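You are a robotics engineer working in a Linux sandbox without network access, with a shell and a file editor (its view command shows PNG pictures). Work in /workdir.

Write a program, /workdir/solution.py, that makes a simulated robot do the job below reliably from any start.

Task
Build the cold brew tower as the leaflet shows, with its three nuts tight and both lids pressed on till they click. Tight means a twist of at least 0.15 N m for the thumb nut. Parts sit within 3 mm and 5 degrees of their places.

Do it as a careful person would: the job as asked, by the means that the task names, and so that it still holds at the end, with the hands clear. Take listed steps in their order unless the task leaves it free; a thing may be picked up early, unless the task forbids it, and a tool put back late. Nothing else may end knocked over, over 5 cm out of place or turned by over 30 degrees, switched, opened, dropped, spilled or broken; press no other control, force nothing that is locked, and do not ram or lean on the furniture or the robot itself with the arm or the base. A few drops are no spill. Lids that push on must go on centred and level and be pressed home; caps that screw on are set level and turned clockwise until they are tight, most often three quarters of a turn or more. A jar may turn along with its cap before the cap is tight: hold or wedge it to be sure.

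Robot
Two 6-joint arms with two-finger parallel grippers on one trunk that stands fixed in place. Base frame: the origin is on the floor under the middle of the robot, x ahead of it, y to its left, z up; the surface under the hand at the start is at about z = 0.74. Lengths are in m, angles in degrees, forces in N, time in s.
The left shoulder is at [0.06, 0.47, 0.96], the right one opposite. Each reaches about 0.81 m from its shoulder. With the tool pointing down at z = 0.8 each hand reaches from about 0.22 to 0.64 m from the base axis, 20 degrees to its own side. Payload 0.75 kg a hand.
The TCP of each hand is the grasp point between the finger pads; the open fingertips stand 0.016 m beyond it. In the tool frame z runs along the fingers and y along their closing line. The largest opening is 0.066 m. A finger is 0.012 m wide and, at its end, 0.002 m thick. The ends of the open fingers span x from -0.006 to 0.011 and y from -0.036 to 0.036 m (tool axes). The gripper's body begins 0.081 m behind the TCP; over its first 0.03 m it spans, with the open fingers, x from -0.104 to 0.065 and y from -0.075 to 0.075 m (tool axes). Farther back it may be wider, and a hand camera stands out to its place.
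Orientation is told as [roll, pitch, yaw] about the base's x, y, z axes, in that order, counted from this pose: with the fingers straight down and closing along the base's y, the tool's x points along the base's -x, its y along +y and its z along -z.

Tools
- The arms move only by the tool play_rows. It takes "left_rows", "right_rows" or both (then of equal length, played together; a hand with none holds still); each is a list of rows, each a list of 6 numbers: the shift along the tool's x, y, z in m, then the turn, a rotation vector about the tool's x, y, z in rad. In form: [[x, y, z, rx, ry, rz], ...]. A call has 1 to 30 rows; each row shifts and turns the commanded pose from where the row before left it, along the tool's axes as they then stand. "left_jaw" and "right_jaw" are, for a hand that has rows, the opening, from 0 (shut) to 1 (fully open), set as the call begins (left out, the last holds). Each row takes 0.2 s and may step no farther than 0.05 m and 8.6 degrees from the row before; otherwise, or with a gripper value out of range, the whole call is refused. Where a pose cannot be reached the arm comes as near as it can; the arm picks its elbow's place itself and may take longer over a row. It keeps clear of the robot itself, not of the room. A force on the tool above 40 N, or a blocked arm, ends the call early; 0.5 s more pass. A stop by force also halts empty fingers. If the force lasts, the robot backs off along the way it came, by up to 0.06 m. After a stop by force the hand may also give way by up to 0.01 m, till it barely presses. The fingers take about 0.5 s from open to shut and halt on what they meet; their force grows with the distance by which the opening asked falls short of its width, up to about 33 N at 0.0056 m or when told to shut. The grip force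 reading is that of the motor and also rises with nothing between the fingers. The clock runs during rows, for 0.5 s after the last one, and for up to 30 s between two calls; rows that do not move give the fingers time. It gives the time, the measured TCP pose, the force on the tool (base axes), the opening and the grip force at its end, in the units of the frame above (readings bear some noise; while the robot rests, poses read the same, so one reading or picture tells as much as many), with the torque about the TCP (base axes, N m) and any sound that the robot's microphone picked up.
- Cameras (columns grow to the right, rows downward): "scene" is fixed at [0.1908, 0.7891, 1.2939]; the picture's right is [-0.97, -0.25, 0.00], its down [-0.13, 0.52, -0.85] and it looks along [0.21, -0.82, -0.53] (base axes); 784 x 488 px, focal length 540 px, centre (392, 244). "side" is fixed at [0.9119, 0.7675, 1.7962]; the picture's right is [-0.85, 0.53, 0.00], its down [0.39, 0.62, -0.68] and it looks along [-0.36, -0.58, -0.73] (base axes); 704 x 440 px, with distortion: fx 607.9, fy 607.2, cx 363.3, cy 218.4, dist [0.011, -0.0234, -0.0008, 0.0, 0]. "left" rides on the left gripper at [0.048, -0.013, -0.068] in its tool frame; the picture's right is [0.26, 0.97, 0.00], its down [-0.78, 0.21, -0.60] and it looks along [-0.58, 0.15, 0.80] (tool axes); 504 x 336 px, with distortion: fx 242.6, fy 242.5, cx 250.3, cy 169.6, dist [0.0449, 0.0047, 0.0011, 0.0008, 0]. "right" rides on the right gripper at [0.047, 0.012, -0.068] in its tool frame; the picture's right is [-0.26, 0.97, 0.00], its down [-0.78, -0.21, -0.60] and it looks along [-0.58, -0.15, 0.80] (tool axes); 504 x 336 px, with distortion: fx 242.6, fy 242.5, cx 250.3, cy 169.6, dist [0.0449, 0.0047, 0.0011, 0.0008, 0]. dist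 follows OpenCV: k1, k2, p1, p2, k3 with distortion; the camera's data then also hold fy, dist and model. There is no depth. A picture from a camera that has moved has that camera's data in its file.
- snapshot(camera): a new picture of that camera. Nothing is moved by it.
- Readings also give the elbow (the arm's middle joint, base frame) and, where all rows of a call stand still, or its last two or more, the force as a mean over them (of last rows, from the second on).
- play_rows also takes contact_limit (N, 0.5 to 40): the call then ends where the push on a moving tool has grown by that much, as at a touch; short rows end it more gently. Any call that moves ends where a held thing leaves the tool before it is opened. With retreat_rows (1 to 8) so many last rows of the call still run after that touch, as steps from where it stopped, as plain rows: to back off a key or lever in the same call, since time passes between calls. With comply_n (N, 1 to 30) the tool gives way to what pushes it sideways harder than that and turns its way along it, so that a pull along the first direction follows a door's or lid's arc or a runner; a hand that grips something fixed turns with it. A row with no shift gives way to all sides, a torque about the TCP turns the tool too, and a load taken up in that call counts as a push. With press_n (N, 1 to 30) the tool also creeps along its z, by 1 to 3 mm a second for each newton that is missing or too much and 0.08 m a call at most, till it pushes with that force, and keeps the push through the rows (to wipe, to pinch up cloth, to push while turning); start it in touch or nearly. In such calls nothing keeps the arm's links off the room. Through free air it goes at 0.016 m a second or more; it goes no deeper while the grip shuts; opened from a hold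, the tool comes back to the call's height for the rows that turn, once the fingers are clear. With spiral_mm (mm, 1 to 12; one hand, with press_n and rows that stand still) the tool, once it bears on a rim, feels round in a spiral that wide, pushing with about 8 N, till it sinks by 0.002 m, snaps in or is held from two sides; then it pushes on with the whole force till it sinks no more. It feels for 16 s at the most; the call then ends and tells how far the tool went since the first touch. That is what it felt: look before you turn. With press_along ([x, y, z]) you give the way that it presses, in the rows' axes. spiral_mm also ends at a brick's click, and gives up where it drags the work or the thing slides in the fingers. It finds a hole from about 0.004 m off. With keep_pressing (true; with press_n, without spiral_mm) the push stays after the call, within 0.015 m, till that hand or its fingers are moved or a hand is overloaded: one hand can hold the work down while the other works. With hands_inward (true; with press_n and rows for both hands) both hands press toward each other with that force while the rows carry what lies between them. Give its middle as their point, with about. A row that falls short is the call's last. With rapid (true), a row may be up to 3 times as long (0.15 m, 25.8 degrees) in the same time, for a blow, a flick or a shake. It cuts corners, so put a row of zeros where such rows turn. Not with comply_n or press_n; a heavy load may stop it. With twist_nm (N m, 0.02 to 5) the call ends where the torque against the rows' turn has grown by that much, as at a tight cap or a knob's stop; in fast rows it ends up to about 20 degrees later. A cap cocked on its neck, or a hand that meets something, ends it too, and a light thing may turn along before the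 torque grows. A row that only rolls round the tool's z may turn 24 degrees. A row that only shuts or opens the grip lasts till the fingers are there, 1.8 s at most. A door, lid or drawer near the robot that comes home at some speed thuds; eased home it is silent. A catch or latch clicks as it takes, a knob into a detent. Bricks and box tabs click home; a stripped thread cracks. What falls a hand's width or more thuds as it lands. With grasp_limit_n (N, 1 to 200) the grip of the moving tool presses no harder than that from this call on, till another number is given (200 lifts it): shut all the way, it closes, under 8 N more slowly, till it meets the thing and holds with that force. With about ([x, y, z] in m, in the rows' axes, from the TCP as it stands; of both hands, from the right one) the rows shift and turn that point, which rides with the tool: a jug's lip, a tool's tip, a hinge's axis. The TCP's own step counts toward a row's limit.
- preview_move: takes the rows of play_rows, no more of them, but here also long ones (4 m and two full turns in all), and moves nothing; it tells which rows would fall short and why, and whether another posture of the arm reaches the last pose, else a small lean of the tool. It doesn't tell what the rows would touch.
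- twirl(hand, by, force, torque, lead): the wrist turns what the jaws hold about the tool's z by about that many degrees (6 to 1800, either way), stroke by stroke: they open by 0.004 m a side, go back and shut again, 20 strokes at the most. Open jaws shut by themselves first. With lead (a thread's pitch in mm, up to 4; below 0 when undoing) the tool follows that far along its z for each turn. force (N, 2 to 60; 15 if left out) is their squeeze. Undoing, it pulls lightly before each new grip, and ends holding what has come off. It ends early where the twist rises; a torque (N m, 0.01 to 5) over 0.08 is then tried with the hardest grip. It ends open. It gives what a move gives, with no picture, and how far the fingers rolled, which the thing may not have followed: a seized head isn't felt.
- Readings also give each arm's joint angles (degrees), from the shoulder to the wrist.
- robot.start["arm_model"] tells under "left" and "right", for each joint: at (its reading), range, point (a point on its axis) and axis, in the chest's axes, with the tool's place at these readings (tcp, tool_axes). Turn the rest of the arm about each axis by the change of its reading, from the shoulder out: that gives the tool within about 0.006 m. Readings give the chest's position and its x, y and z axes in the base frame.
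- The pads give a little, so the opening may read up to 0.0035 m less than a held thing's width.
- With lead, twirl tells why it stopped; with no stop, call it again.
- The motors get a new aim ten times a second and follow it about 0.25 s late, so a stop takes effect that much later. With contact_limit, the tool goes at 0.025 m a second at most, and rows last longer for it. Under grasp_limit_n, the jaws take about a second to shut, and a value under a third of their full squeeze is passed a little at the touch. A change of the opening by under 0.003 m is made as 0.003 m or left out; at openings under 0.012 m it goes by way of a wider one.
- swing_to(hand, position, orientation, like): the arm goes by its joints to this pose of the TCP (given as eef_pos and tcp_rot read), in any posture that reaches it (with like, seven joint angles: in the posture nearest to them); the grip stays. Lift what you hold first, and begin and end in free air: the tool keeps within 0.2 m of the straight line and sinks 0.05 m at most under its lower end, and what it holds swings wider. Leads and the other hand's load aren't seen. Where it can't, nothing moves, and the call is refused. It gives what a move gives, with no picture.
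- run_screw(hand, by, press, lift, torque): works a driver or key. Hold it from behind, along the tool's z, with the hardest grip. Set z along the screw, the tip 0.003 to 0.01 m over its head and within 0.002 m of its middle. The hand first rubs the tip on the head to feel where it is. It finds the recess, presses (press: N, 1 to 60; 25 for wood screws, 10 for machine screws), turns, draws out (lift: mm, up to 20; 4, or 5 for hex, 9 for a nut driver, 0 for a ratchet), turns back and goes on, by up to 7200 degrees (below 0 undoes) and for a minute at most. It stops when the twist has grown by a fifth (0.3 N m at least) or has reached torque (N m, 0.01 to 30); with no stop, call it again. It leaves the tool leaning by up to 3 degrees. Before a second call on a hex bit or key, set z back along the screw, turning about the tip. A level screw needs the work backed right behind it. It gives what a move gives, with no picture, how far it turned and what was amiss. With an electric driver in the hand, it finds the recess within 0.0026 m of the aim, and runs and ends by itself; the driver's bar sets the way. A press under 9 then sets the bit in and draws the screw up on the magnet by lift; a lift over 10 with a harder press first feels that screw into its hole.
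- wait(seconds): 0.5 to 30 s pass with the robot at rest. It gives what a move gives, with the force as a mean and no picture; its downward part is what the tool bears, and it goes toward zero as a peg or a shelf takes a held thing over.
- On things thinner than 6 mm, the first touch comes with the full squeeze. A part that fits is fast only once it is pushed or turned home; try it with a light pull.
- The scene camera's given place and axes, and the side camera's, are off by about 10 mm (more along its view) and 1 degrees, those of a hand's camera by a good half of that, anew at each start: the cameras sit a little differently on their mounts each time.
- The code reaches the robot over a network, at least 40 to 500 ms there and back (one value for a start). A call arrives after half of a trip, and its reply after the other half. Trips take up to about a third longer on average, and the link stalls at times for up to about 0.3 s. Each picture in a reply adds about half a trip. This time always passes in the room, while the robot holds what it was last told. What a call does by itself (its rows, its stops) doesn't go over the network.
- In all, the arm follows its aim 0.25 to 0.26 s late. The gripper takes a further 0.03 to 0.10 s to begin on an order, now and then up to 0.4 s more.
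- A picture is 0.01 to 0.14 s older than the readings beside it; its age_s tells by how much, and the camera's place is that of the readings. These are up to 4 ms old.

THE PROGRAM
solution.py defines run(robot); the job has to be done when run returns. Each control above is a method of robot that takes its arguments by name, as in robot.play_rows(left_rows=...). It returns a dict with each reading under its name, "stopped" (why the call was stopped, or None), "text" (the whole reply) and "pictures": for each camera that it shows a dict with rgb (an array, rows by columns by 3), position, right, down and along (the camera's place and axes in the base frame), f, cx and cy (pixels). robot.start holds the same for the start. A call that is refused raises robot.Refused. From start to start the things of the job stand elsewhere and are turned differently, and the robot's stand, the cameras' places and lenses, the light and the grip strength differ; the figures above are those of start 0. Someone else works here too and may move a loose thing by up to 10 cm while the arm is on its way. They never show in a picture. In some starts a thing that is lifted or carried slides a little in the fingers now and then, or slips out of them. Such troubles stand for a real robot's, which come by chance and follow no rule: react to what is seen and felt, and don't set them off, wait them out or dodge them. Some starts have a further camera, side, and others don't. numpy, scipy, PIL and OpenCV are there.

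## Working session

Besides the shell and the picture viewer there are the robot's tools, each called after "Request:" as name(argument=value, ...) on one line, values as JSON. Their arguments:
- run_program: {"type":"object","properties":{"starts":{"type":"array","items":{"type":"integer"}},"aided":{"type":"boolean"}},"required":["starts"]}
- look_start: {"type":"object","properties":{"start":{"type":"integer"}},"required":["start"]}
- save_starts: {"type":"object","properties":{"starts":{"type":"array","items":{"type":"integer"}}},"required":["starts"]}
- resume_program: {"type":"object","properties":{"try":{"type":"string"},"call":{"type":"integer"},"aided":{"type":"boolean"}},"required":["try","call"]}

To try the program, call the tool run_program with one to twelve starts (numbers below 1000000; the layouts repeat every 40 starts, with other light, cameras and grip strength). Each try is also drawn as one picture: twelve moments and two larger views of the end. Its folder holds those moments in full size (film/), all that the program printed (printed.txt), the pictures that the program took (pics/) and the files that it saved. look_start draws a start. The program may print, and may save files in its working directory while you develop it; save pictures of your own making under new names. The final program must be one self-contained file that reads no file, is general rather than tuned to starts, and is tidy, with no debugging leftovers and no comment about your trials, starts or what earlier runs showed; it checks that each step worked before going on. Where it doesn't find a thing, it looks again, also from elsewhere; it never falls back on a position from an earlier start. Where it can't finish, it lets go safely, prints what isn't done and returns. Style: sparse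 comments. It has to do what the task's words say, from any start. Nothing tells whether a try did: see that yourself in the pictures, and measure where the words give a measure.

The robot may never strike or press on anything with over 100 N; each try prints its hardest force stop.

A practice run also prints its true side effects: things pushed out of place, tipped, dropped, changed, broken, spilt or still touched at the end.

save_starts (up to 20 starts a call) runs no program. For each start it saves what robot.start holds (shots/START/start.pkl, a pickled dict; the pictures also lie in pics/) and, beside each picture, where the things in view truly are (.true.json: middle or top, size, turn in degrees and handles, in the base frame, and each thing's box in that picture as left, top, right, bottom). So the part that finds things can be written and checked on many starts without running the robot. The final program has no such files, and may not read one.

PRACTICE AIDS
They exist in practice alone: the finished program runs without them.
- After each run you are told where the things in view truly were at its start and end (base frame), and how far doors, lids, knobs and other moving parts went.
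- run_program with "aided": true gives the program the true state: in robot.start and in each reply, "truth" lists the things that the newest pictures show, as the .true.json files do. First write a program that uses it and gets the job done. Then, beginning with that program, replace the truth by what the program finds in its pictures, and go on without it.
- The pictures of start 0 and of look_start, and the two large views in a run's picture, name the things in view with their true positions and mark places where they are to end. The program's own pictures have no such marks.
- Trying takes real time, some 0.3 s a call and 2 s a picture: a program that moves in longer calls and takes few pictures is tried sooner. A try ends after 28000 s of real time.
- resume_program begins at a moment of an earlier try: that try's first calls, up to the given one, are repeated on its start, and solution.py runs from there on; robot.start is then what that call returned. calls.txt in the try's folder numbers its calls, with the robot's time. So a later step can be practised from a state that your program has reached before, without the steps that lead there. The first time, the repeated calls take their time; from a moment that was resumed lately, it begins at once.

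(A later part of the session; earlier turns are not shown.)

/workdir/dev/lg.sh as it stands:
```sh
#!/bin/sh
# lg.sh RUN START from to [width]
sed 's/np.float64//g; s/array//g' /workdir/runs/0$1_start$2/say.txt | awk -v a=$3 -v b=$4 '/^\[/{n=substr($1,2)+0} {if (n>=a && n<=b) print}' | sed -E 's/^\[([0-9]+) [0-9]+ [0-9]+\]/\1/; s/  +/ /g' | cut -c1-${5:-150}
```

```bash
cd /workdir; cat src/k_tower.py
```

```text
# ---------------------------------------------------------------- the tower

Step = collections.namedtuple("Step", "name mate place entry")


def step(name, mate, height, entry, where=(0, 0, 0)):
    """A part's foot ends at a height in its mate's frame; they first meet when it is higher by entry. Both in mm."""
    return Step(name, mate, where + height * MM * UP, entry * MM)


LEAFLET = [step("coaster", "base", 16.3, 4), step("beaker", "coaster", 9.3, 3.7), step("brown lid", "beaker", 52, 8),
           *(step("sleeve", "base", 20, 215, post) for post in POSTS), step("shelf", "base", 115, 120),
           step("cup", "shelf", -12.3, 20.3), step("filter", "cup", 23, 41),
           *(step("sleeve", "base", 123, 112, post) for post in POSTS), step("shelf", "base", 218, 17),
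           *(step("nut", "base", 231.5, 3.5, post) for post in POSTS),
           step("tank", "shelf", -8, 16), step("pale lid", "tank", 64, 8), step("needle", "pale lid", -58.3, 74.5)]
IN_TOWER = np.array([2 * MM, 2 * MM, 2 * MM, 2 * DEG, 2 * DEG, DEG])
AS_BUILT = np.array([2 * MM, 2 * MM, MM, 0.15 * DEG, 0.15 * DEG, 1.5 * DEG])
LOOSELY = np.array([MM, MM, 0.5 * MM, 0, 0, 0])
FINGERTIP = np.array([8.5, 0, 16]) * MM
ROD_TIP = turned([(0, 3, 190, 235)], [(2.3, 235)])
NUT_TRAVEL, OVER_NUT, PITCH, TIGHT = 5.5 * MM, 26 * MM, MM, 0.22
POST_GRIPS = grips(0, 70, 18, 34, 15, range(55, 86, 10)) + grips(0, 190, 18, 34, 15, (70, 80, 90), 0.7)


def touching(arm, tilt, tip):
    """The pose in the tool of a level face that the fingertips touch."""
    return seat_in(arm, Grip(), tilt, tip)


class Builder(Hands):
    """The leaflet's steps."""

    def mate(self, step):
        return [part for part in self.built if part.name == step.mate][-1]

    def target(self, step):
        return self.mate(step).pose @ frame(None, step.place)

    def whole(self):
        base = self.built[0]
        solid = [part.shape.at(carry(inverse(base.seat), part.place)) for part in self.built[1:] if not part.shape.glass]
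        return Thing("tower", base.seat, sum(solid, base.shape), self.built)

    def entrance(self, step):
        """A stand-in for what a part meets as it goes in."""
        mate = self.mate(step)
        if step.mate != "base" or step.name == "coaster":
            return Thing(mate.name, mate.seat, covers=[mate])
        tips = [ROD_TIP.at(post) for post in POSTS if step.name == "shelf" or norm((post - step.place)[:2]) < MM]
        return Thing("rods", mate.seat, sum(tips[1:], tips[0]), [mate])

    def refit_tower(self, views, scale=1):
        """Moves all that is built onto the first arm's views, and each view onto it; tells whether they show it."""
        for view in views:
            view.locate()
        whole, things = self.whole(), self.known()
        others = [view for view in views if view.arm is not views[0].arm]
        undo = remember([*self.built, *views])
        was = whole.seat  #D
        tower = Play(whole, AS_BUILT * [scale, scale, 1, 1, 1, scale], [whole, *self.built])
        plays = [tower, Play(whole, BETWEEN_ARMS, others), *(Play(whole, PER_VIEW, [view]) for view in views)]
        for play, own in zip(plays, ([view for view in views if view not in others], others, *([view] for view in views))):
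            seek([play], [whole], own, things)
        found, sought = refine(plays, [whole], views, things)
        say('tower', round(share_of(found, sought), 2), (found / np.maximum(sought, 1))[0], sought[0], (whole.place - was[:3, 3]) * 1000, np.degrees(to_rotvec(whole.seat[:3, :3] @ was[:3, :3].T)), round(np.degrees(lean(whole.seat)), 2), 'arms', plays[1].used[:3] * 2.5); keep('tower', views, [whole], self)  #D
        if found.sum() < 0.45 * sought.sum():
            undo()
        return found.sum() > 0.45 * sought.sum() - 15

    def confirm_tower(self, views):
        if not (self.refit_tower(views) or self.refit_tower(views, 3)):
            raise Trouble("the tower isn't where it was")

    def find_tower(self):
        base = self.built[0]
        if len(self.built) == 1:
            return self.inspect(base)
        views = []
        for arm in self.arms:
            self.park(arm.partner)
            views += self.watch(arm, base, 1, (45, 60))
        if not any([self.refit_tower(views, scale) for scale in (6, 2, 1)]):
            raise Trouble("the tower isn't where it was")

    def way_to_post(self, arm, grip, poses, post):
        """The mark and the tool's poses of the best way to hold a post while the base goes through some poses."""
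        base, start, spaces, options = self.built[0], self.built[0].seat, [], []
        for base.seat in (poses[0], poses[-1]):
            spaces.append(self.space(arm, width=grip.opening, other=len(poses) == 1))
        base.seat = start
        for tilt, swing in itertools.product(grip.tilts, range(-80, 81, 10)):
            places = carry(poses, post[None])[:, 0]
            tools = frame(turn(2, bearing(places[0] - SHOULDER[arm.hand]) + swing * DEG), places) @ inverse(seat_in(arm, grip, tilt))
            before = tools[0] @ frame(None, -0.04 * UP)
            path = trace(arm.hand, [before, *tools])
            if path is not None:
                ends = (way_down(space, tool, 0.0).mark for space, tool in zip([spaces[0], *spaces], [before, *tools[[0, -1]]]))
                options.append((min(comfort(path), *ends) - abs(swing) / 400, tools))
        return max(options, key=lambda option: option[0], default=(0, None))

    def hold_post(self, arm, grip, tool):
        base = self.built[0]
        tool = inverse(base.seat) @ tool
        arm.jaws(grip.opening)
        self.travel(arm, joints(arm.hand, base.seat @ tool @ frame(None, -0.04 * UP)))
        self.confirm_tower([arm.look()])
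        arm.way_out = -0.05 * UP
        arm.line(base.seat @ tool, 0.05)
        arm.settle(base.seat @ tool, 1.2 * MM, 2)
        arm.jaws(0, grip.force)
        say('post', arm.hand, arm.width * 1000)  #D
        if abs(arm.width - grip.width) > 4 * MM:
            raise Trouble("the post wasn't caught")

    def leave_post(self, arm, grip):
        arm.jaws(grip.opening)
        self.back_out(arm)

    def stand(self):
        """Slides the base to where both arms reach over it, with a rod towards each shoulder."""
        base, lead = self.built[0], np.array([8 * MM, 8 * MM, 9 * DEG])
        for attempt in range(6):
            self.inspect(base)
            spots = [spot for spot in self.free_spots(0.088, self.built)
                     if self.room_at(np.linspace(base.place, spot, 12)[2:], self.built).min() > 0.08] + [base.place]
            spot = min(spots, key=lambda spot: np.abs(spot[:2] - [0.335, -0.02]).sum())
            yaw = wrap(bearing(base.seat[:, 0]), 120 * DEG)
            base.seat = frame(turn(2, yaw), base.place)
            miss = np.r_[(spot - base.place)[:2], -yaw]
            say('stand', base.place * 1000, round(np.degrees(yaw), 1), 'to', spot * 1000)  #D
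            if (np.abs(miss) < [0.011, 0.011, 8 * DEG] * np.array(max(1, attempt / 2))).all():
                return
            *beyond, angle = np.clip(miss, -lead, lead) * min(attempt, 0.8)
            self.slide(frame(turn(2, angle), [*spot[:2] + beyond, base.place[2]]))
        raise Trouble("the base doesn't go where it is wanted")

    def slide(self, target):
        """Draws the base along by a rod in each hand, or with one hand if the other can't reach."""
        base, grip = self.built[0], grips(0, 58, 6, 26, 200, range(45, 76, 10))[0]
        poses = np.concatenate([[base.seat], blend(base.seat, target, 24)])
        plans = {arm: self.way_to_post(arm, grip, poses, post) for arm, post in zip(self.arms, POSTS[1:])}
        say('slide', [round(p[0], 2) for p in plans.values()])  #D
        plans = {arm: tools for arm, (mark, tools) in plans.items() if mark > 0.25}
        if not plans:
            raise Trouble("the base is out of reach")
        self.park(next(iter(plans)).partner)
        for arm, tools in plans.items():
            self.hold_post(arm, grip, base.seat @ inverse(poses[0]) @ tools[0])
        next(iter(plans)).send(*(arm.orders(trace(arm.hand, tools[1:], arm.q)) for arm, tools in plans.items()))
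        base.seat = target
        for arm in plans:
            self.leave_post(arm, grip)

    def vantage(self, arm, step, shun):
        """Two postures from which the other arm best sees how this arm's load lies against the tower."""
        load, things = arm.load, self.known()
        near = abs(self.astray_by(load, step)[1] - step.entry) < 0.025
        parts, size = (load, self.entrance(step) if near else self.whole()), 5 + (load.name == "shelf")

        def gain(view):
            plays = [Play(load, np.repeat([3 * MM, 3 * DEG], 3)), Play(load, BETWEEN_ARMS, [view])]
            slopes = np.vstack([edge_points(part, view, things)[3] @ np.hstack([play.effect(part, view) for play in plays])
                                for part in parts])
            both = 0.2 * slopes.T @ slopes + np.diag(np.repeat([0, 1], 6))
            return (both[:6, :6] - both[:6, 6:] @ np.linalg.solve(both[6:, 6:], both[6:, :6]))[:size, :size]

        arm.partner.open_wide()
        return self.viewpoints(arm.partner, load.place - 0.03 * UP * (not near), 2, (50, 65, 78, 90),
                               (0.15, 0.19, 0.24, 0.3), gain, shun)

    def gauge(self, arm, step, postures=()):
        """Measures the load against the tower, from other postures if need be; gives those that served."""
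        shun = []
        for _ in range(3):
            postures = postures or self.vantage(arm, step, shun)
            others = self.views_from(arm.partner, postures)
            if self.relate(arm, step, arm.look(), others):
                return postures
            shun, postures = shun + postures, []
        raise Trouble(f"the {arm.load.name} and the tower can't be made out")

    def relate(self, arm, step, own, others):
        """Puts the tower where this arm's load would meet it, by views of both; tells whether they show them."""
        load, views, things = arm.load, [own, *others], self.known()
        plays = self.regard(arm, own, others)
        whole, entrance, undo = self.whole(), self.entrance(step), remember(self.built)
        was, foot = whole.seat, load.seat  #D
        tower, local = Play(whole, AS_BUILT * [1.3, 1.3, 2, 1, 1, 1], [whole, entrance, *self.built]), Play(entrance, LOOSELY)
        seek([tower], [whole], others or views, things)
        for play in plays[2:]:
            seek([play], [load, whole], play.members, things, [0.6])
        seek([local], [entrance], views, things, [0.7])
        found, sought = refine([*plays, tower, local], [load, entrance, whole], views, things, [1, 1, 0.3])
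        say('gauge', *(f'{f.sum():.0f}/{s.sum():.0f}' for f, s in zip(found, sought)), (found[2] / np.maximum(sought[2], 1)), 'tower', (whole.place - was[:3, 3]) * 1000, np.degrees(to_rotvec(whole.seat[:3, :3] @ was[:3, :3].T)), 'local', local.used[:3], 'foot', (inverse(foot) @ load.seat)[:3, 3] * 1000); keep('gauge', views, [load, self.mate(step)], self)  #D
        if not plays or share_of(found[2], sought[2]) < 0.4:
            undo()
            return False
        miss = entrance.place - self.mate(step).place
        for part in self.built:
            part.seat = shifted(part.seat, miss)
        return True

    def astray_by(self, part, step):
        """How far a part is beside and above its place, and how much it leans."""
        off = inverse(self.target(step)) @ part.pose
        return norm(off[:2, 3]), off[2, 3], lean(off)

    def snapped(self):
        return any("snap" in arm.heard for arm in self.arms)

    def bring(self, arm, step):
        """Holds the load just over where it enters its mate."""
        load = arm.load
        for _ in range(3):
            way = self.way_in(arm, self.target(step))
            say('bring', round(way.mark, 2), None if way.path is None else np.degrees(way.path[[0, -1]]).round().tolist())  #D
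            if way.mark < 0.08:
                break
            self.travel(arm, way.path[0])
            arm.ahead, planned = way.path, way.mark
            if self.astray_by(load, step)[1] > step.entry + 0.035:
                self.gauge(arm, step)
            else:
                self.regard(arm, arm.look())
            way = self.way_in(arm, self.target(step), way.tool)
            if way.mark > max(0.05, min(0.5 * planned, 0.25)):
                self.make_room(arm, way.path)
                arm.line(shifted(way.tool, max(self.astray_by(load, step)[1], step.entry + 0.012) * UP))
                arm.line(shifted(way.tool, (step.entry + 0.012) * UP))
                return
        raise Awkward(f"no way to bring the {load.name} in")

    def insert(self, arm, step):
        """Feels the held part into its mate; whenever it stands on the rim, it is measured afresh and aimed a little aside."""
        load, watcher, postures = arm.load, arm.partner, []
        shallow, deep = np.maximum(step.entry - np.array([0.007, 0.012]), -1.5 * MM)
        inside = max(step.entry - 4.5 * MM, step.entry / 2)
        self.bring(arm, step)
        for attempt in range(16):
            postures = self.gauge(arm, step, postures if attempt % 3 else [])
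            holes = carry(load.seat, POSTS * (load.name == "shelf"))
            way = self.way_in(arm, self.target(step), arm.pose)
            say('off', (load.place - self.target(step)[:3, 3]) * 1000, round(np.degrees(apart(arm.pose, way.tool)[1]), 1), round(way.mark, 2))  #D
            if way.mark < 0.02 or apart(arm.pose, way.tool)[1] > 8 * DEG:
                self.get_clear(arm)
                self.bring(arm, step)
                postures = []
                continue
            if self.make_room(arm, way.path):
                postures = []
            target, stray = self.target(step), np.clip(0.25 * (attempt - 2), 0, 1.2)
            aside = frame(turn(2, 0.6 * stray * np.sin(1.9 * attempt) * DEG), stray * MM * heading(2.4 * attempt))
            tool = target @ aside @ inverse(target) @ way.tool
            if apart(arm.pose, tool)[1] > 2 * DEG:
                arm.line(shifted(tool, (step.entry + 0.008) * UP), 0.04)
            arm.settle(shifted(tool, (step.entry + 0.004) * UP), 0.5 * MM, 6, holes)
            was = load.place - self.target(step)[:3, 3]  #D
            arm.line(shifted(tool, shallow * UP), 0.025)
            if deep < shallow and self.astray_by(load, step)[1] < inside + 1.2 * MM:
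                arm.line(shifted(tool, deep * UP), 0.025)
            say('probed', was * 1000, (load.place - self.target(step)[:3, 3] - step.entry * UP) * 1000, arm.force)  #D
            if self.astray_by(load, step)[1] < inside + 2 * MM:
                self.gauge(arm, step, sorted(postures, key=lambda q: np.abs(q - watcher.q).max()))
            beside, above, slant = self.astray_by(load, step)
            say('in?', np.array([beside * 1000, (above - step.entry) * 1000, np.degrees(slant)]))  #D
            highest = above + min(load.shape.radius, 0.055) * max(slant - DEG, 0)
< truncated lines 270-317 >
...t = shifted(self.target(step), shift * min(1, 1.5 * MM / (beside + 1e-9)))
                    return True
        if self.snapped():
            part.seat = self.target(step)
            return True
        part.astray = score < 0.55 and not self.hangs(part, step, views)
        return False

    def placed(self, step):
        """The part of a step, if it already sits in its place."""
        for part in self.loose(step.name):
            if not part.holder and self.astray_by(part, step)[0] < 0.012 and self.sits(self.nearest_arm(part.place), part, step):
                return part

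    def add(self, step):
        part = self.placed(step)
        if not part:
            arm = self.fetch(step.name, self.target(step))
            part = arm.load
            self.insert(arm, step)
            self.lower(arm, step)
            self.let_go(arm, self.start_thread(arm, part) if step.name == "nut" else ())
            if not self.sits(arm, part, step):
                raise Trouble(f"the {part.name} isn't in its place")
        self.built.append(part)

    def pushes(self, step):
        """The ways to push the coaster home between two rods: mark, arm, direction from the base, first and last pose."""
        base = self.built[0]
        for arm, tilt, gap in itertools.product(self.arms, np.radians([45, 52]), np.radians([60, 180, 300])):
            seat = touching(arm, tilt, np.array([-2, 0, 16]) * MM) @ frame(None, [0.025, 0, -0.014])
            end = frame(turn(2, gap + np.pi), step.place) @ inverse(seat)
            start, space = shifted(end, 0.063 * heading(gap)), self.space(arm, self.loose("coaster"), width=0.016, other=False)
            mark = min(way_down(space, base.pose @ end, 0).mark, way_down(space, base.pose @ start, 0.07).mark)
            yield mark, arm, heading(gap), start, end

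    def push(self, arm, start, end):
        base = self.built[0]
        self.park(arm.partner)
        arm.jaws(0.016)
        self.travel(arm, joints(arm.hand, shifted(base.pose @ start, 0.05 * UP)))
        self.confirm_tower([arm.look()])
        arm.line(base.pose @ start)
        arm.settle(base.pose @ start, 0.8 * MM, 3)
        arm.way_out = (inverse(end) @ start)[:3, 3]
        arm.line(base.pose @ end, 0.025)
        self.back_out(arm)
        arm.line(shifted(arm.pose, 0.05 * UP))

    def lay_coaster(self, step):
        """The open hand doesn't pass between the rods, so the coaster is set on the plate and pushed into its recess."""
        if not any(part.holder or self.in_tower(part.place) for part in self.loose("coaster")):
            self.stand()
        for part in self.loose("coaster"):
            if part.astray:
                self.search(part)
        coaster = next((part for part in self.loose("coaster") if not part.holder and self.in_tower(part.place)), None)
        if not coaster:
            side = max(self.pushes(step), key=lambda push: push[0] + 0.3 * (push[1] is self.right))[2]
            beside = Step("coaster", "base", 0.048 * side + 0.022 * UP, 0)
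            arm = self.fetch("coaster", self.target(beside))
            coaster = arm.load
            self.bring(arm, beside)
            self.gauge(arm, beside)
            tool = aligned(arm.pose, coaster, self.target(beside))
            arm.settle(shifted(tool, 0.005 * UP), MM, 3, PAD)
            arm.line(tool, 0.025)
            self.let_go(arm)
        off = carry(inverse(self.target(step)), coaster.place)
        _, arm, _, start, end = max(self.pushes(step), key=lambda push: (
            round(push[2] @ off, 6), push[0] + 0.3 * (push[1] is self.right and push[0] > 0.25)))
        self.push(arm, start, end)
        if not self.sits(arm, coaster, step):
            raise Trouble("the coaster isn't in its place")
        self.built.append(coaster)

    def press(self, step):
        """Presses a lid home with the fingertips, harder and harder till it snaps."""
        lid, ways = self.built[-1], []
        top = frame(None, lid.shape.height * UP)
        for arm, tilt in itertools.product(self.arms, np.radians([0, 9, 11, 13, 20, 30, 45, 60])):
            space = self.space(arm, [lid], width=0.022, other=False)
            way = best_way(space, lid.pose @ top, touching(arm, tilt, FINGERTIP), self.rise_over((lid.pose @ top)[:3, 3]))
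            ways.append((min(way.mark, 0.5) + 0.5 * np.cos(tilt) + 0.05 * way.mark, way, arm))
        _, way, arm = max(ways, key=lambda entry: entry[0])
        say('press', arm.hand, round(way.mark, 2), round(np.degrees(lean(way.tool @ frame(DOWN)))))  #D
        if way.mark < 0.05:
            raise Trouble(f"no way to press the {lid.name}")
        tool = inverse(lid.pose) @ way.tool
        self.park(arm.partner)
        arm.jaws(0.022)
        self.travel(arm, way.path[0])
        self.confirm_tower([arm.look()])
        tool = lid.pose @ tool
        arm.line(shifted(tool, (arm.pose[2, 3] - tool[2, 3]) * UP))
        arm.line(shifted(tool, 0.008 * UP))
        arm.settle(shifted(tool, 0.005 * UP), 0.8 * MM, 4)
        for force in range(3, 37, 3):
            arm.bear(shifted(tool, -MM * UP), FINGERTIP + arm.fingers, force)
            say('force', force, (carry(arm.pose, FINGERTIP) - carry(tool, FINGERTIP)) * 1000, arm.force, arm.heard)  #D
            if self.snapped() or norm(arm.force) > 34:
                break
        arm.line(shifted(tool, 0.01 * UP), 0.03)
        self.get_clear(arm)

    def close(self, step):
        self.add(step)
        try:
            if not self.snapped():
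                self.press(step)
        finally:
            lid = self.built.pop()
        if not self.snapped():
            raise Trouble(f"the {lid.name} doesn't snap on")
        self.built.append(lid)

    def swing_round(self, arm, tool, axis, way, space, most):
        """The joints' path as far as the tool can go round an upright axis, one way or the other."""
        path, back = [joints(arm.hand, tool, arm.q if arm.load else None)], shifted(tool, -axis)
        while path[0] is not None and 5 * len(path) <= most:
            q = joints(arm.hand, shifted(frame(turn(2, way * 5 * DEG * len(path))) @ back, axis), path[-1])
            if q is None or comfort(q[None]) < 0.4 or len(path) % 3 == 0 and space.clearance(q) < 0.008:
                break
            path.append(q)
        return path

    def start_thread(self, arm, nut):
        """Turns a nut that was just set on; gives the way back."""
        space = self.space(arm, self.built, load=False)
        tool = shifted(aligned(arm.pose, nut, frame(None, nut.place)), -1.5 * MM * UP)
        path = self.swing_round(arm, tool, nut.place, -1, space, 45)
        say('start thread', 5 * len(path) - 5)  #D
        arm.follow(path, 0.12)
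        return path[::-1]

    def stroke_for(self, arm, nut):
        """The worth of an arm's best stroke on a nut, and its tool's poses, as seen from the nut."""
        options, space = [(0, None)], self.space(arm, self.built, width=0.04, other=False)
        for tilt in np.radians([0, 4, 8, 12, 16, 22, 30, 40]):
            tool = frame(turn(2, bearing(nut.place - SHOULDER[arm.hand]))) @ inverse(seat_in(arm, GRIPS["nut"][0], tilt))
            back, on = (5 * len(self.swing_round(arm, shifted(tool, nut.place), nut.place, way, space, 105)) - 10 for way in (1, -1))
            angles = np.radians(np.arange(back, -on - 1, -5))
            stroke = frame(turn(2, angles), np.outer(angles - back * DEG, UP) * PITCH / (2 * np.pi)) @ tool
            if min(back, on) >= 0 and len(stroke) >= 8 and way_down(space, shifted(stroke[len(stroke) // 2], nut.place), OVER_NUT).mark > 0.15:
                options.append(((back + on) / (1 + 2 * tilt), stroke))
        return max(options, key=lambda option: option[0])

    def plan_screwing(self, nut):
        """The arm that turns a nut and its stroke, and the grip and pose with which the other holds another post."""
        base, plans = self.built[0], []
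        posts = [post for post in POSTS if norm((carry(base.seat, post) - nut.place)[:2]) > 0.02]
        for arm in self.arms:
            worth, stroke = self.stroke_for(arm, nut)
            arm.ahead = trace(arm.hand, shifted(stroke[::3], nut.place)) if worth else []
            for grip, post in itertools.product(POST_GRIPS, posts) if worth else ():
                mark, tools = self.way_to_post(arm.partner, grip, base.seat[None], post)
                if mark > 0.12:
                    plans.append((worth * min(0.3 + mark, 1) * grip.worth, arm, stroke, grip, tools[0]))
                    say('  hold', arm.hand, round(worth), 5 * len(stroke), round(grip.height, 2), round(mark, 2)) if not REC else 0  #D
            arm.ahead = []
        if not plans:
            raise Trouble("no way to turn the nut and hold the tower")
        return max(plans, key=lambda plan: plan[0])[1:]

    def twist(self, arm, nut, stroke, speed=0.18, **limit):
        """One stroke with the hardest grip; gives 1 if the nut's resistance ended it, and 0.5 if the fingers slid."""
        arm.settle(shifted(stroke[0], nut.place), 1.2 * MM, 1, PAD)
        arm.jaws(0)
        if abs(arm.width - GRIPS["nut"][0].width) > 4 * MM:
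            raise Trouble("the nut wasn't caught")
        try:
            arm.follow(trace(arm.hand, shifted(stroke, nut.place - 0.5 * MM * UP), arm.q), speed, rest=0, **limit)
            resisted = 0.5 * (-arm.torque @ arm.pose[:3, 2] > TIGHT)
        except Halted as halt:
            resisted = 1 if "torque" in str(halt) else 0.5 * ("left the tool" in str(halt))
            if "force" in str(halt) and not resisted:
                raise
        say('turn', round(np.degrees(apart(arm.pose, stroke[0])[1])), 'of', 5 * len(stroke) - 5, resisted, 'h', round((nut.place[2] - self.built[0].place[2]) * 1000, 1), 'tz', round(-arm.torque @ arm.pose[:3, 2], 3), round(arm.width * 1000, 1), arm.force, arm.heard)  #D
        arm.jaws(0.04)
        return resisted

    def keep_track(self, nut, view, slack):
        """Measures a nut on its rod; the tower is taken to have moved only as far as the slack doesn't explain."""
        was = nut.seat
        if fit(nut, [view], self.things, np.repeat([2 * MM, 0], 3))[0] < 0.4:
            nut.seat = was
            raise Trouble("the nut can't be made out")
        aside = (nut.place - was[:3, 3]) * [1, 1, 0]
        say('nut seen', aside * 1000)  #D
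        nut.seat = shifted(nut.seat, -aside)
        for part in self.built:
            part.seat = shifted(part.seat, aside * max(0, 1 - slack / (norm(aside) + 1e-9)))

    def screw(self, step):
        """Turns a nut down in strokes, while the other hand holds a post, till it resists stroke after stroke."""
        nut, stops = self.built[-1], 0
        for arm in self.arms:
            self.park(arm)
        arm, stroke, grip, hold = self.plan_screwing(nut)
        helper, middle = arm.partner, len(stroke) // 2

        def swing_to(index):
            here = np.argmin([apart(arm.pose, pose)[1] for pose in stroke])
            arm.follow(trace(arm.hand, shifted(stroke[spaced(here, index, 1).round().astype(int)], nut.place), arm.q))

        say('screw', arm.hand, round(np.degrees(lean(stroke[0] @ frame(DOWN)))), 5 * len(stroke), 'hold', grip.height)  #D
        self.hold_post(helper, grip, hold)
        arm.jaws(0.04)
        self.travel(arm, joints(arm.hand, shifted(stroke[middle], nut.place + OVER_NUT * UP)))
        self.keep_track(nut, arm.look(), 0.0)
        arm.line(shifted(stroke[middle], nut.place), 0.04)
        for _ in range(4 + 9 * 72 // len(stroke)):
            swing_to(0)
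            self.keep_track(nut, arm.look(), 2 * MM)
            resisted = self.twist(arm, nut, stroke, twist_nm=TIGHT)
            stops = resisted and stops + resisted
            if stops >= 2:
                break
        swing_to(middle)
        if stops >= 2:
            # A stop lets the wrist spring back, so the last twist is a slow one without.
            self.keep_track(nut, arm.look(), 2 * MM)
            self.twist(arm, nut, stroke[middle:middle + 4], 0.04)
        self.get_clear(arm)
        self.leave_post(helper, grip)
        self.find_tower()
        if not self.sits(arm, nut, step._replace(place=step.place - NUT_TRAVEL * UP), 2 * MM) or stops < 2:
            raise Trouble("the nut doesn't get tight")

    def recover(self, keep=False):
        """Frees the hands, and empties them unless they may keep what they hold."""
        self.unseen = []
        for arm in self.arms:
            arm.ahead, arm.bias = [], np.zeros(6)
            if not arm.load and arm.width < 0.03:
                arm.jaws(arm.width + 0.016)
        empty = [arm for arm in self.arms if not arm.load]
        for arm in 2 * empty:
            self.back_out(arm)
            if self.space(arm).clearance(arm.q) < 0.012:
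                self.get_clear(arm)
            with contextlib.suppress(Trouble):
                self.park(arm)
        for arm in self.arms:
            if arm.load:
                self.get_clear(arm)
        for arm in empty:
            self.park(arm)
        for arm in self.arms:
            if arm.load and not keep:
                self.set_down(arm)

    def persist(self, action, *arguments):
        """Does something, and after a mishap sets things right and does it again."""
        trouble = None
        for attempt in range(8):
            try:
                if attempt:
                    self.recover(attempt % 3 and not isinstance(trouble, Awkward))
                    if self.built:
                        self.find_tower()
                return action(*arguments)
            except Exception as error:
                say('TROUBLE', repr(error) if isinstance(error, Trouble) else _tb.format_exc())  #D
                trouble = error
        raise Trouble(trouble)

    def carry_out(self, step):
        for arm in self.arms:
            arm.heard = ""
        self.persist({"coaster": self.lay_coaster, "brown lid": self.close, "pale lid": self.close}.get(step.name, self.add), step)
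        if step.name == "nut":
            self.persist(self.screw, step)

    def finish(self):
        for _ in range(3):
            try:
                self.recover()
                for arm in self.arms:
                    self.park(arm)
                return
            except Exception as error:
                print(f"While clearing the hands: {error}")


def run(robot):
    builder, steps = Builder(robot), list(LEAFLET)
    try:
        builder.wake()
        builder.persist(builder.calibrate)
        builder.persist(builder.prepare)
        while steps:
            checkpoint(builder, str(len(LEAFLET) - len(steps))); say('=====', steps[0].name)  #D
            builder.carry_out(steps[0])
            steps.pop(0)
        print("The tower is built.")
    except Exception as error:
        print(f"Stopped: {error}. Not done: {', '.join(step.name for step in steps)}.")
    builder.finish()
```

```bash
cd /workdir; sed -n 268,320p src/k_tower.py; for s in 115 170; do echo ==== $s; dev/lg.sh 31 $s 0 9999 170 | grep -E '=====|TROUBLE|DROP|CHECK|screw|start thread'; done
```

```text
            say('in?', np.array([beside * 1000, (above - step.entry) * 1000, np.degrees(slant)]))  #D
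            highest = above + min(load.shape.radius, 0.055) * max(slant - DEG, 0)
            if beside < 4 * MM and highest < inside + 0.85 * MM * (attempt > 0 and beside < 2.3 * MM) or self.snapped():
                return
            arm.line(shifted(tool, (step.entry + 0.01) * UP), 0.04)
        raise Awkward(f"the {step.name} doesn't go in")

    def lower(self, arm, step):
        """Lowers the load in stages, and eases it where it sticks."""
        load = arm.load
        for _ in range(4):
            _, goal, _, short = self.way_in(arm, self.target(step), arm.pose)
            say('short', short) if short else 0  #D
            for height in spaced(max(self.astray_by(load, step)[1], short - MM), short - 1.5 * MM, 0.04)[1:]:
                arm.line(shifted(goal, height * UP), 0.04)
                say('lower', round(height * 1000), (load.place - self.target(step)[:3, 3] - height * UP) * 1000, arm.force)  #D
                if self.astray_by(load, step)[1] > height + 7 * MM:
                    break
            if self.astray_by(load, step)[1] < 6 * MM + self.slide_for(load, self.target(step)) or self.snapped():
                return
            arm.line(shifted(arm.pose, 3 * MM * UP), 0.025)
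            self.gauge(arm, step)
        raise Trouble(f"the {step.name} sticks on its way down")

    def hangs(self, part, step, views):
        """Looks for a part all along its way in; tells whether it is there."""
        guesses = []
        for height in spaced(0.006, step.entry + 0.006, 0.009):
            part.seat = shifted(self.target(step), height * UP)
            guesses.append((likeness(part, views, self.things, IN_TOWER * [1, 1, 2, 1.5, 1.5, 1]), part.seat))
        score, seat = max(guesses, key=lambda guess: guess[0])
        part.seat = seat if score > 0.7 else self.target(step)
        say('hangs', round(score, 2), (seat[:3, 3] - self.target(step)[:3, 3]) * 1000, np.degrees(lean(seat)))  #D
        return score > 0.7

    def sits(self, arm, part, step, play=3 * MM):
        """Looks whether a part that was let go is in its place."""
        slants, views = (20, 40, 55) if part.name == "filter" else (45, 60, 75), []
        part.seat, part.astray = self.target(step), False
        for watcher, count in ((arm.partner, 1), (arm, 1), (arm, 2)):
            views += self.watch(watcher, part, count, slants)
            if watcher is arm:
                self.confirm_tower(views)
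                part.seat = self.target(step)
                score = likeness(part, views, self.things, IN_TOWER)
                beside, above, slant = self.astray_by(part, step)
                off = inverse(self.target(step)) @ part.pose; say('CHECK', part.name, round(score, 2), off[:3, 3] * 1000, np.degrees(off[:2, 2])); keep('check', views, [part, self.mate(step)], self)  #D
                if score > 0.55 and beside < (3.3 if step.name == "coaster" else 4.5) * MM and above < play and slant < 3 * DEG:
                    shift = (part.place - self.target(step)[:3, 3]) * [1, 1, 0]
                    part.seat = shifted(self.target(step), shift * min(1, 1.5 * MM / (beside + 1e-9)))
                    return True
        if self.snapped():
            part.seat = self.target(step)
==== 115
96 CHECKPOINT 0
96 ===== coaster
195 CHECK coaster 0.88 [ 0.48 -0.79 -0.57] [-0.13 0.07]
195 CHECKPOINT 1
195 ===== beaker
255 CHECK beaker 0.79 [-0.29 -0.33 -0.13] [0.93 0.95]
255 CHECKPOINT 2
255 ===== brown lid
318 CHECK brown lid 0.84 [-2.55 -0.2 1.95] [-0.79 1.07]
336 CHECKPOINT 3
336 ===== sleeve
431 CHECK sleeve 1.18 [0.46 1.59 1.29] [ 0.08 -0.08]
431 CHECKPOINT 4
431 ===== sleeve
508 CHECK sleeve 1.11 [ 0.31 -0.25 0.52] [-0.05 -0.11]
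508 CHECKPOINT 5
508 ===== sleeve
526 DROPPED sleeve [557.87 235.77 808.15] 0.0 stopped in row 8 (left hand): the held thing left the tool; the commanded pose is now the measured one
526 TROUBLE Halted('the sleeve has slipped from the fingers')
643 CHECK sleeve 1.32 [ 0.65 -0.54 0.12] [0.05 0.02]
643 CHECKPOINT 6
643 ===== shelf
692 CHECK shelf 1.17 [ 0.2 0.55 -0.29] [-0.24 -0.01]
692 CHECKPOINT 7
692 ===== cup
756 CHECK cup 1.54 [-0.74 0.44 -0.24] [ 0.07 -0.04]
756 CHECKPOINT 8
756 ===== filter
820 CHECK filter 1.15 [ 0.11 0.53 -0.64] [-0.18 -0.49]
820 CHECKPOINT 9
820 ===== sleeve
884 CHECK sleeve 1.12 [0.3 0.45 0.37] [-0.08 0.07]
884 CHECKPOINT 10
884 ===== sleeve
949 CHECK sleeve 1.03 [ 0.39 -0.49 0.05] [-0.24 0.12]
949 CHECKPOINT 11
949 ===== sleeve
1003 CHECK sleeve 1.28 [ 0.22 -0.44 -0.3 ] [0.19 0.05]
1003 CHECKPOINT 12
1003 ===== shelf
1054 CHECK shelf 1.17 [ 0.24 0.02 -0.08] [-0.1 0.09]
1054 CHECKPOINT 13
1054 ===== nut
1075 TROUBLE Trouble("the nut wasn't caught")
1139 start thread 45
1149 CHECK nut 0.93 [ 0.63 0.47 -0.28] [0.7 0.02]
1151 screw right 12 150 hold 0.07
1334 CHECK nut 1.1 [-0.27 0.07 -0.04] [0.7 0.29]
1334 TROUBLE Trouble("the nut doesn't get tight")
1342 screw right 4 165 hold 0.07
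1499 CHECK nut 0.97 [-0.33 -0.23 -0.2 ] [0.25 0.24]
1499 CHECKPOINT 14
1499 ===== nut
1687 start thread 45
1698 CHECK nut 0.94 [-0.05 -0.08 -0.26] [0.41 0.85]
1700 screw left 0 205 hold 0.07
1828 CHECK nut 1.09 [ 0.02 0.02 -0.31] [-0.38 0.06]
1828 CHECKPOINT 15
1828 ===== nut
1847 DROPPED nut [481.21 341.13 789.4 ] 0.0 stopped in row 6 (left hand): the held thing left the tool; the commanded pose is now the measured one
1847 TROUBLE Halted('the nut has slipped from the fingers')
1941 start thread 45
1953 CHECK nut 0.91 [ 0.53 -0.24 -0.39] [-0.53 -0.33]
1955 screw right 0 205 hold 0.07
2099 CHECK nut 1.03 [ 0.63 -0.96 -0.57] [-0.56 0.31]
2099 TROUBLE Trouble("the nut doesn't get tight")
2107 screw right 0 205 hold 0.07
 self.persist(self.screw, step)
 File "solution.py", line 2493, in screw
 if REC and a and str(a[0]) == 'TROUBLE' and sum(' TROUBLE ' in l for l in LINES) > MAX_TROUBLE or REC and _time.time() - T0 > MAX_REAL and str(a[0]) != 'real' and not st
==== 170
94 CHECKPOINT 0
94 ===== coaster
185 CHECK coaster 0.9 [ 0.1 -0.84 -0.47] [-0.14 -0.07]
185 CHECKPOINT 1
185 ===== beaker
266 CHECK beaker 0.79 [ 0.32 0.54 -0.42] [0.25 0.25]
266 CHECKPOINT 2
266 ===== brown lid
307 TROUBLE Awkward('no way to bring the brown lid in')
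393 CHECK brown lid 1.12 [1.28 1.26 0.41] [-0.68 0.35]
410 CHECKPOINT 3
410 ===== sleeve
506 CHECK sleeve 1.21 [0.85 0.07 1.12] [-0.02 -0.11]
506 CHECKPOINT 4
506 ===== sleeve
667 CHECK sleeve 1.29 [-0.61 0.47 0.66] [ 0.06 -0.01]
667 CHECKPOINT 5
667 ===== sleeve
720 CHECK sleeve 1.21 [ 0.25 -0.72 0.73] [0.04 0.1 ]
720 CHECKPOINT 6
720 ===== shelf
779 CHECK shelf 1.12 [-0.15 0.62 1.84] [0.2 0.01]
779 CHECKPOINT 7
779 ===== cup
834 CHECK cup 1.46 [-1.26 -0.47 0.02] [0.35 0.14]
834 CHECKPOINT 8
834 ===== filter
891 CHECK filter 1.19 [ 1.15 0.37 -1.03] [-0.51 -0.41]
891 CHECKPOINT 9
891 ===== sleeve
943 CHECK sleeve 1.22 [-0.08 -0.44 0.64] [-0.29 0.32]
943 CHECKPOINT 10
943 ===== sleeve
993 CHECK sleeve 1.14 [0.47 0.36 0.07] [0.11 0.48]
993 CHECKPOINT 11
993 ===== sleeve
1045 CHECK sleeve 1.18 [-0.19 -0.1 -0.2 ] [0.09 0.22]
1045 CHECKPOINT 12
1045 ===== shelf
1116 CHECK shelf 1.06 [-0.13 1.14 -0.74] [-0.03 0.49]
1116 CHECKPOINT 13
1116 ===== nut
1157 start thread 45
1167 CHECK nut 0.97 [ 0.47 -0.12 -0.34] [-0.33 0.04]
1169 screw right 0 205 hold 0.07
1305 CHECK nut 1.2 [-0.05 0.04 0.02] [0.24 0.12]
1305 CHECKPOINT 14
1305 ===== nut
1350 start thread 35
1360 CHECK nut 1.06 [ 0.57 1.29 -0.07] [-0.9 0.35]
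1362 screw right 0 205 hold 0.07
1484 CHECK nut 0.96 [ 0.94 0.84 -0.74] [-0.03 1.14]
1484 CHECKPOINT 15
1484 ===== nut
1592 start thread 35
1602 CHECK nut 1.09 [-0.29 0.79 0.26] [-1.08 -0.09]
1604 screw right 0 205 hold 0.07
1752 CHECK nut 1.09 [ 1. 0.1 -0.43] [-1.18 0.1 ]
1752 TROUBLE Trouble("the nut doesn't get tight")
1764 screw right 0 205 hold 0.07
1783 TROUBLE Trouble("the nut can't be made out")
1801 screw right 0 205 hold 0.07
1821 TROUBLE Trouble("the nut can't be made out")
1837 screw right 0 205 hold 0.07
1856 TROUBLE Trouble("the nut can't be made out")
1872 screw right 0 205 hold 0.07
1897 TROUBLE Trouble("the nut can't be made out")
1913 screw right 0 205 hold 0.07
1932 TROUBLE Trouble("the nut can't be made out")
1948 screw right 0 205 hold 0.07
1992 TROUBLE Trouble("the nut can't be made out")
2008 screw right 0 205 hold 0.07
2036 TROUBLE Trouble("the nut can't be made out")
 File "solution.py", line 2492, in screw
 self.persist(self.screw, step)
 say('TROUBLE', repr(error) if isinstance(error, Trouble) else _tb.format_exc()) #D
 if REC and a and str(a[0]) == 'TROUBLE' and sum(' TROUBLE ' in l for l in LINES) > MAX_TROUBLE or REC and _time.time() - T0 > MAX_REAL and str(a[0]) != 'real' and not st
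```

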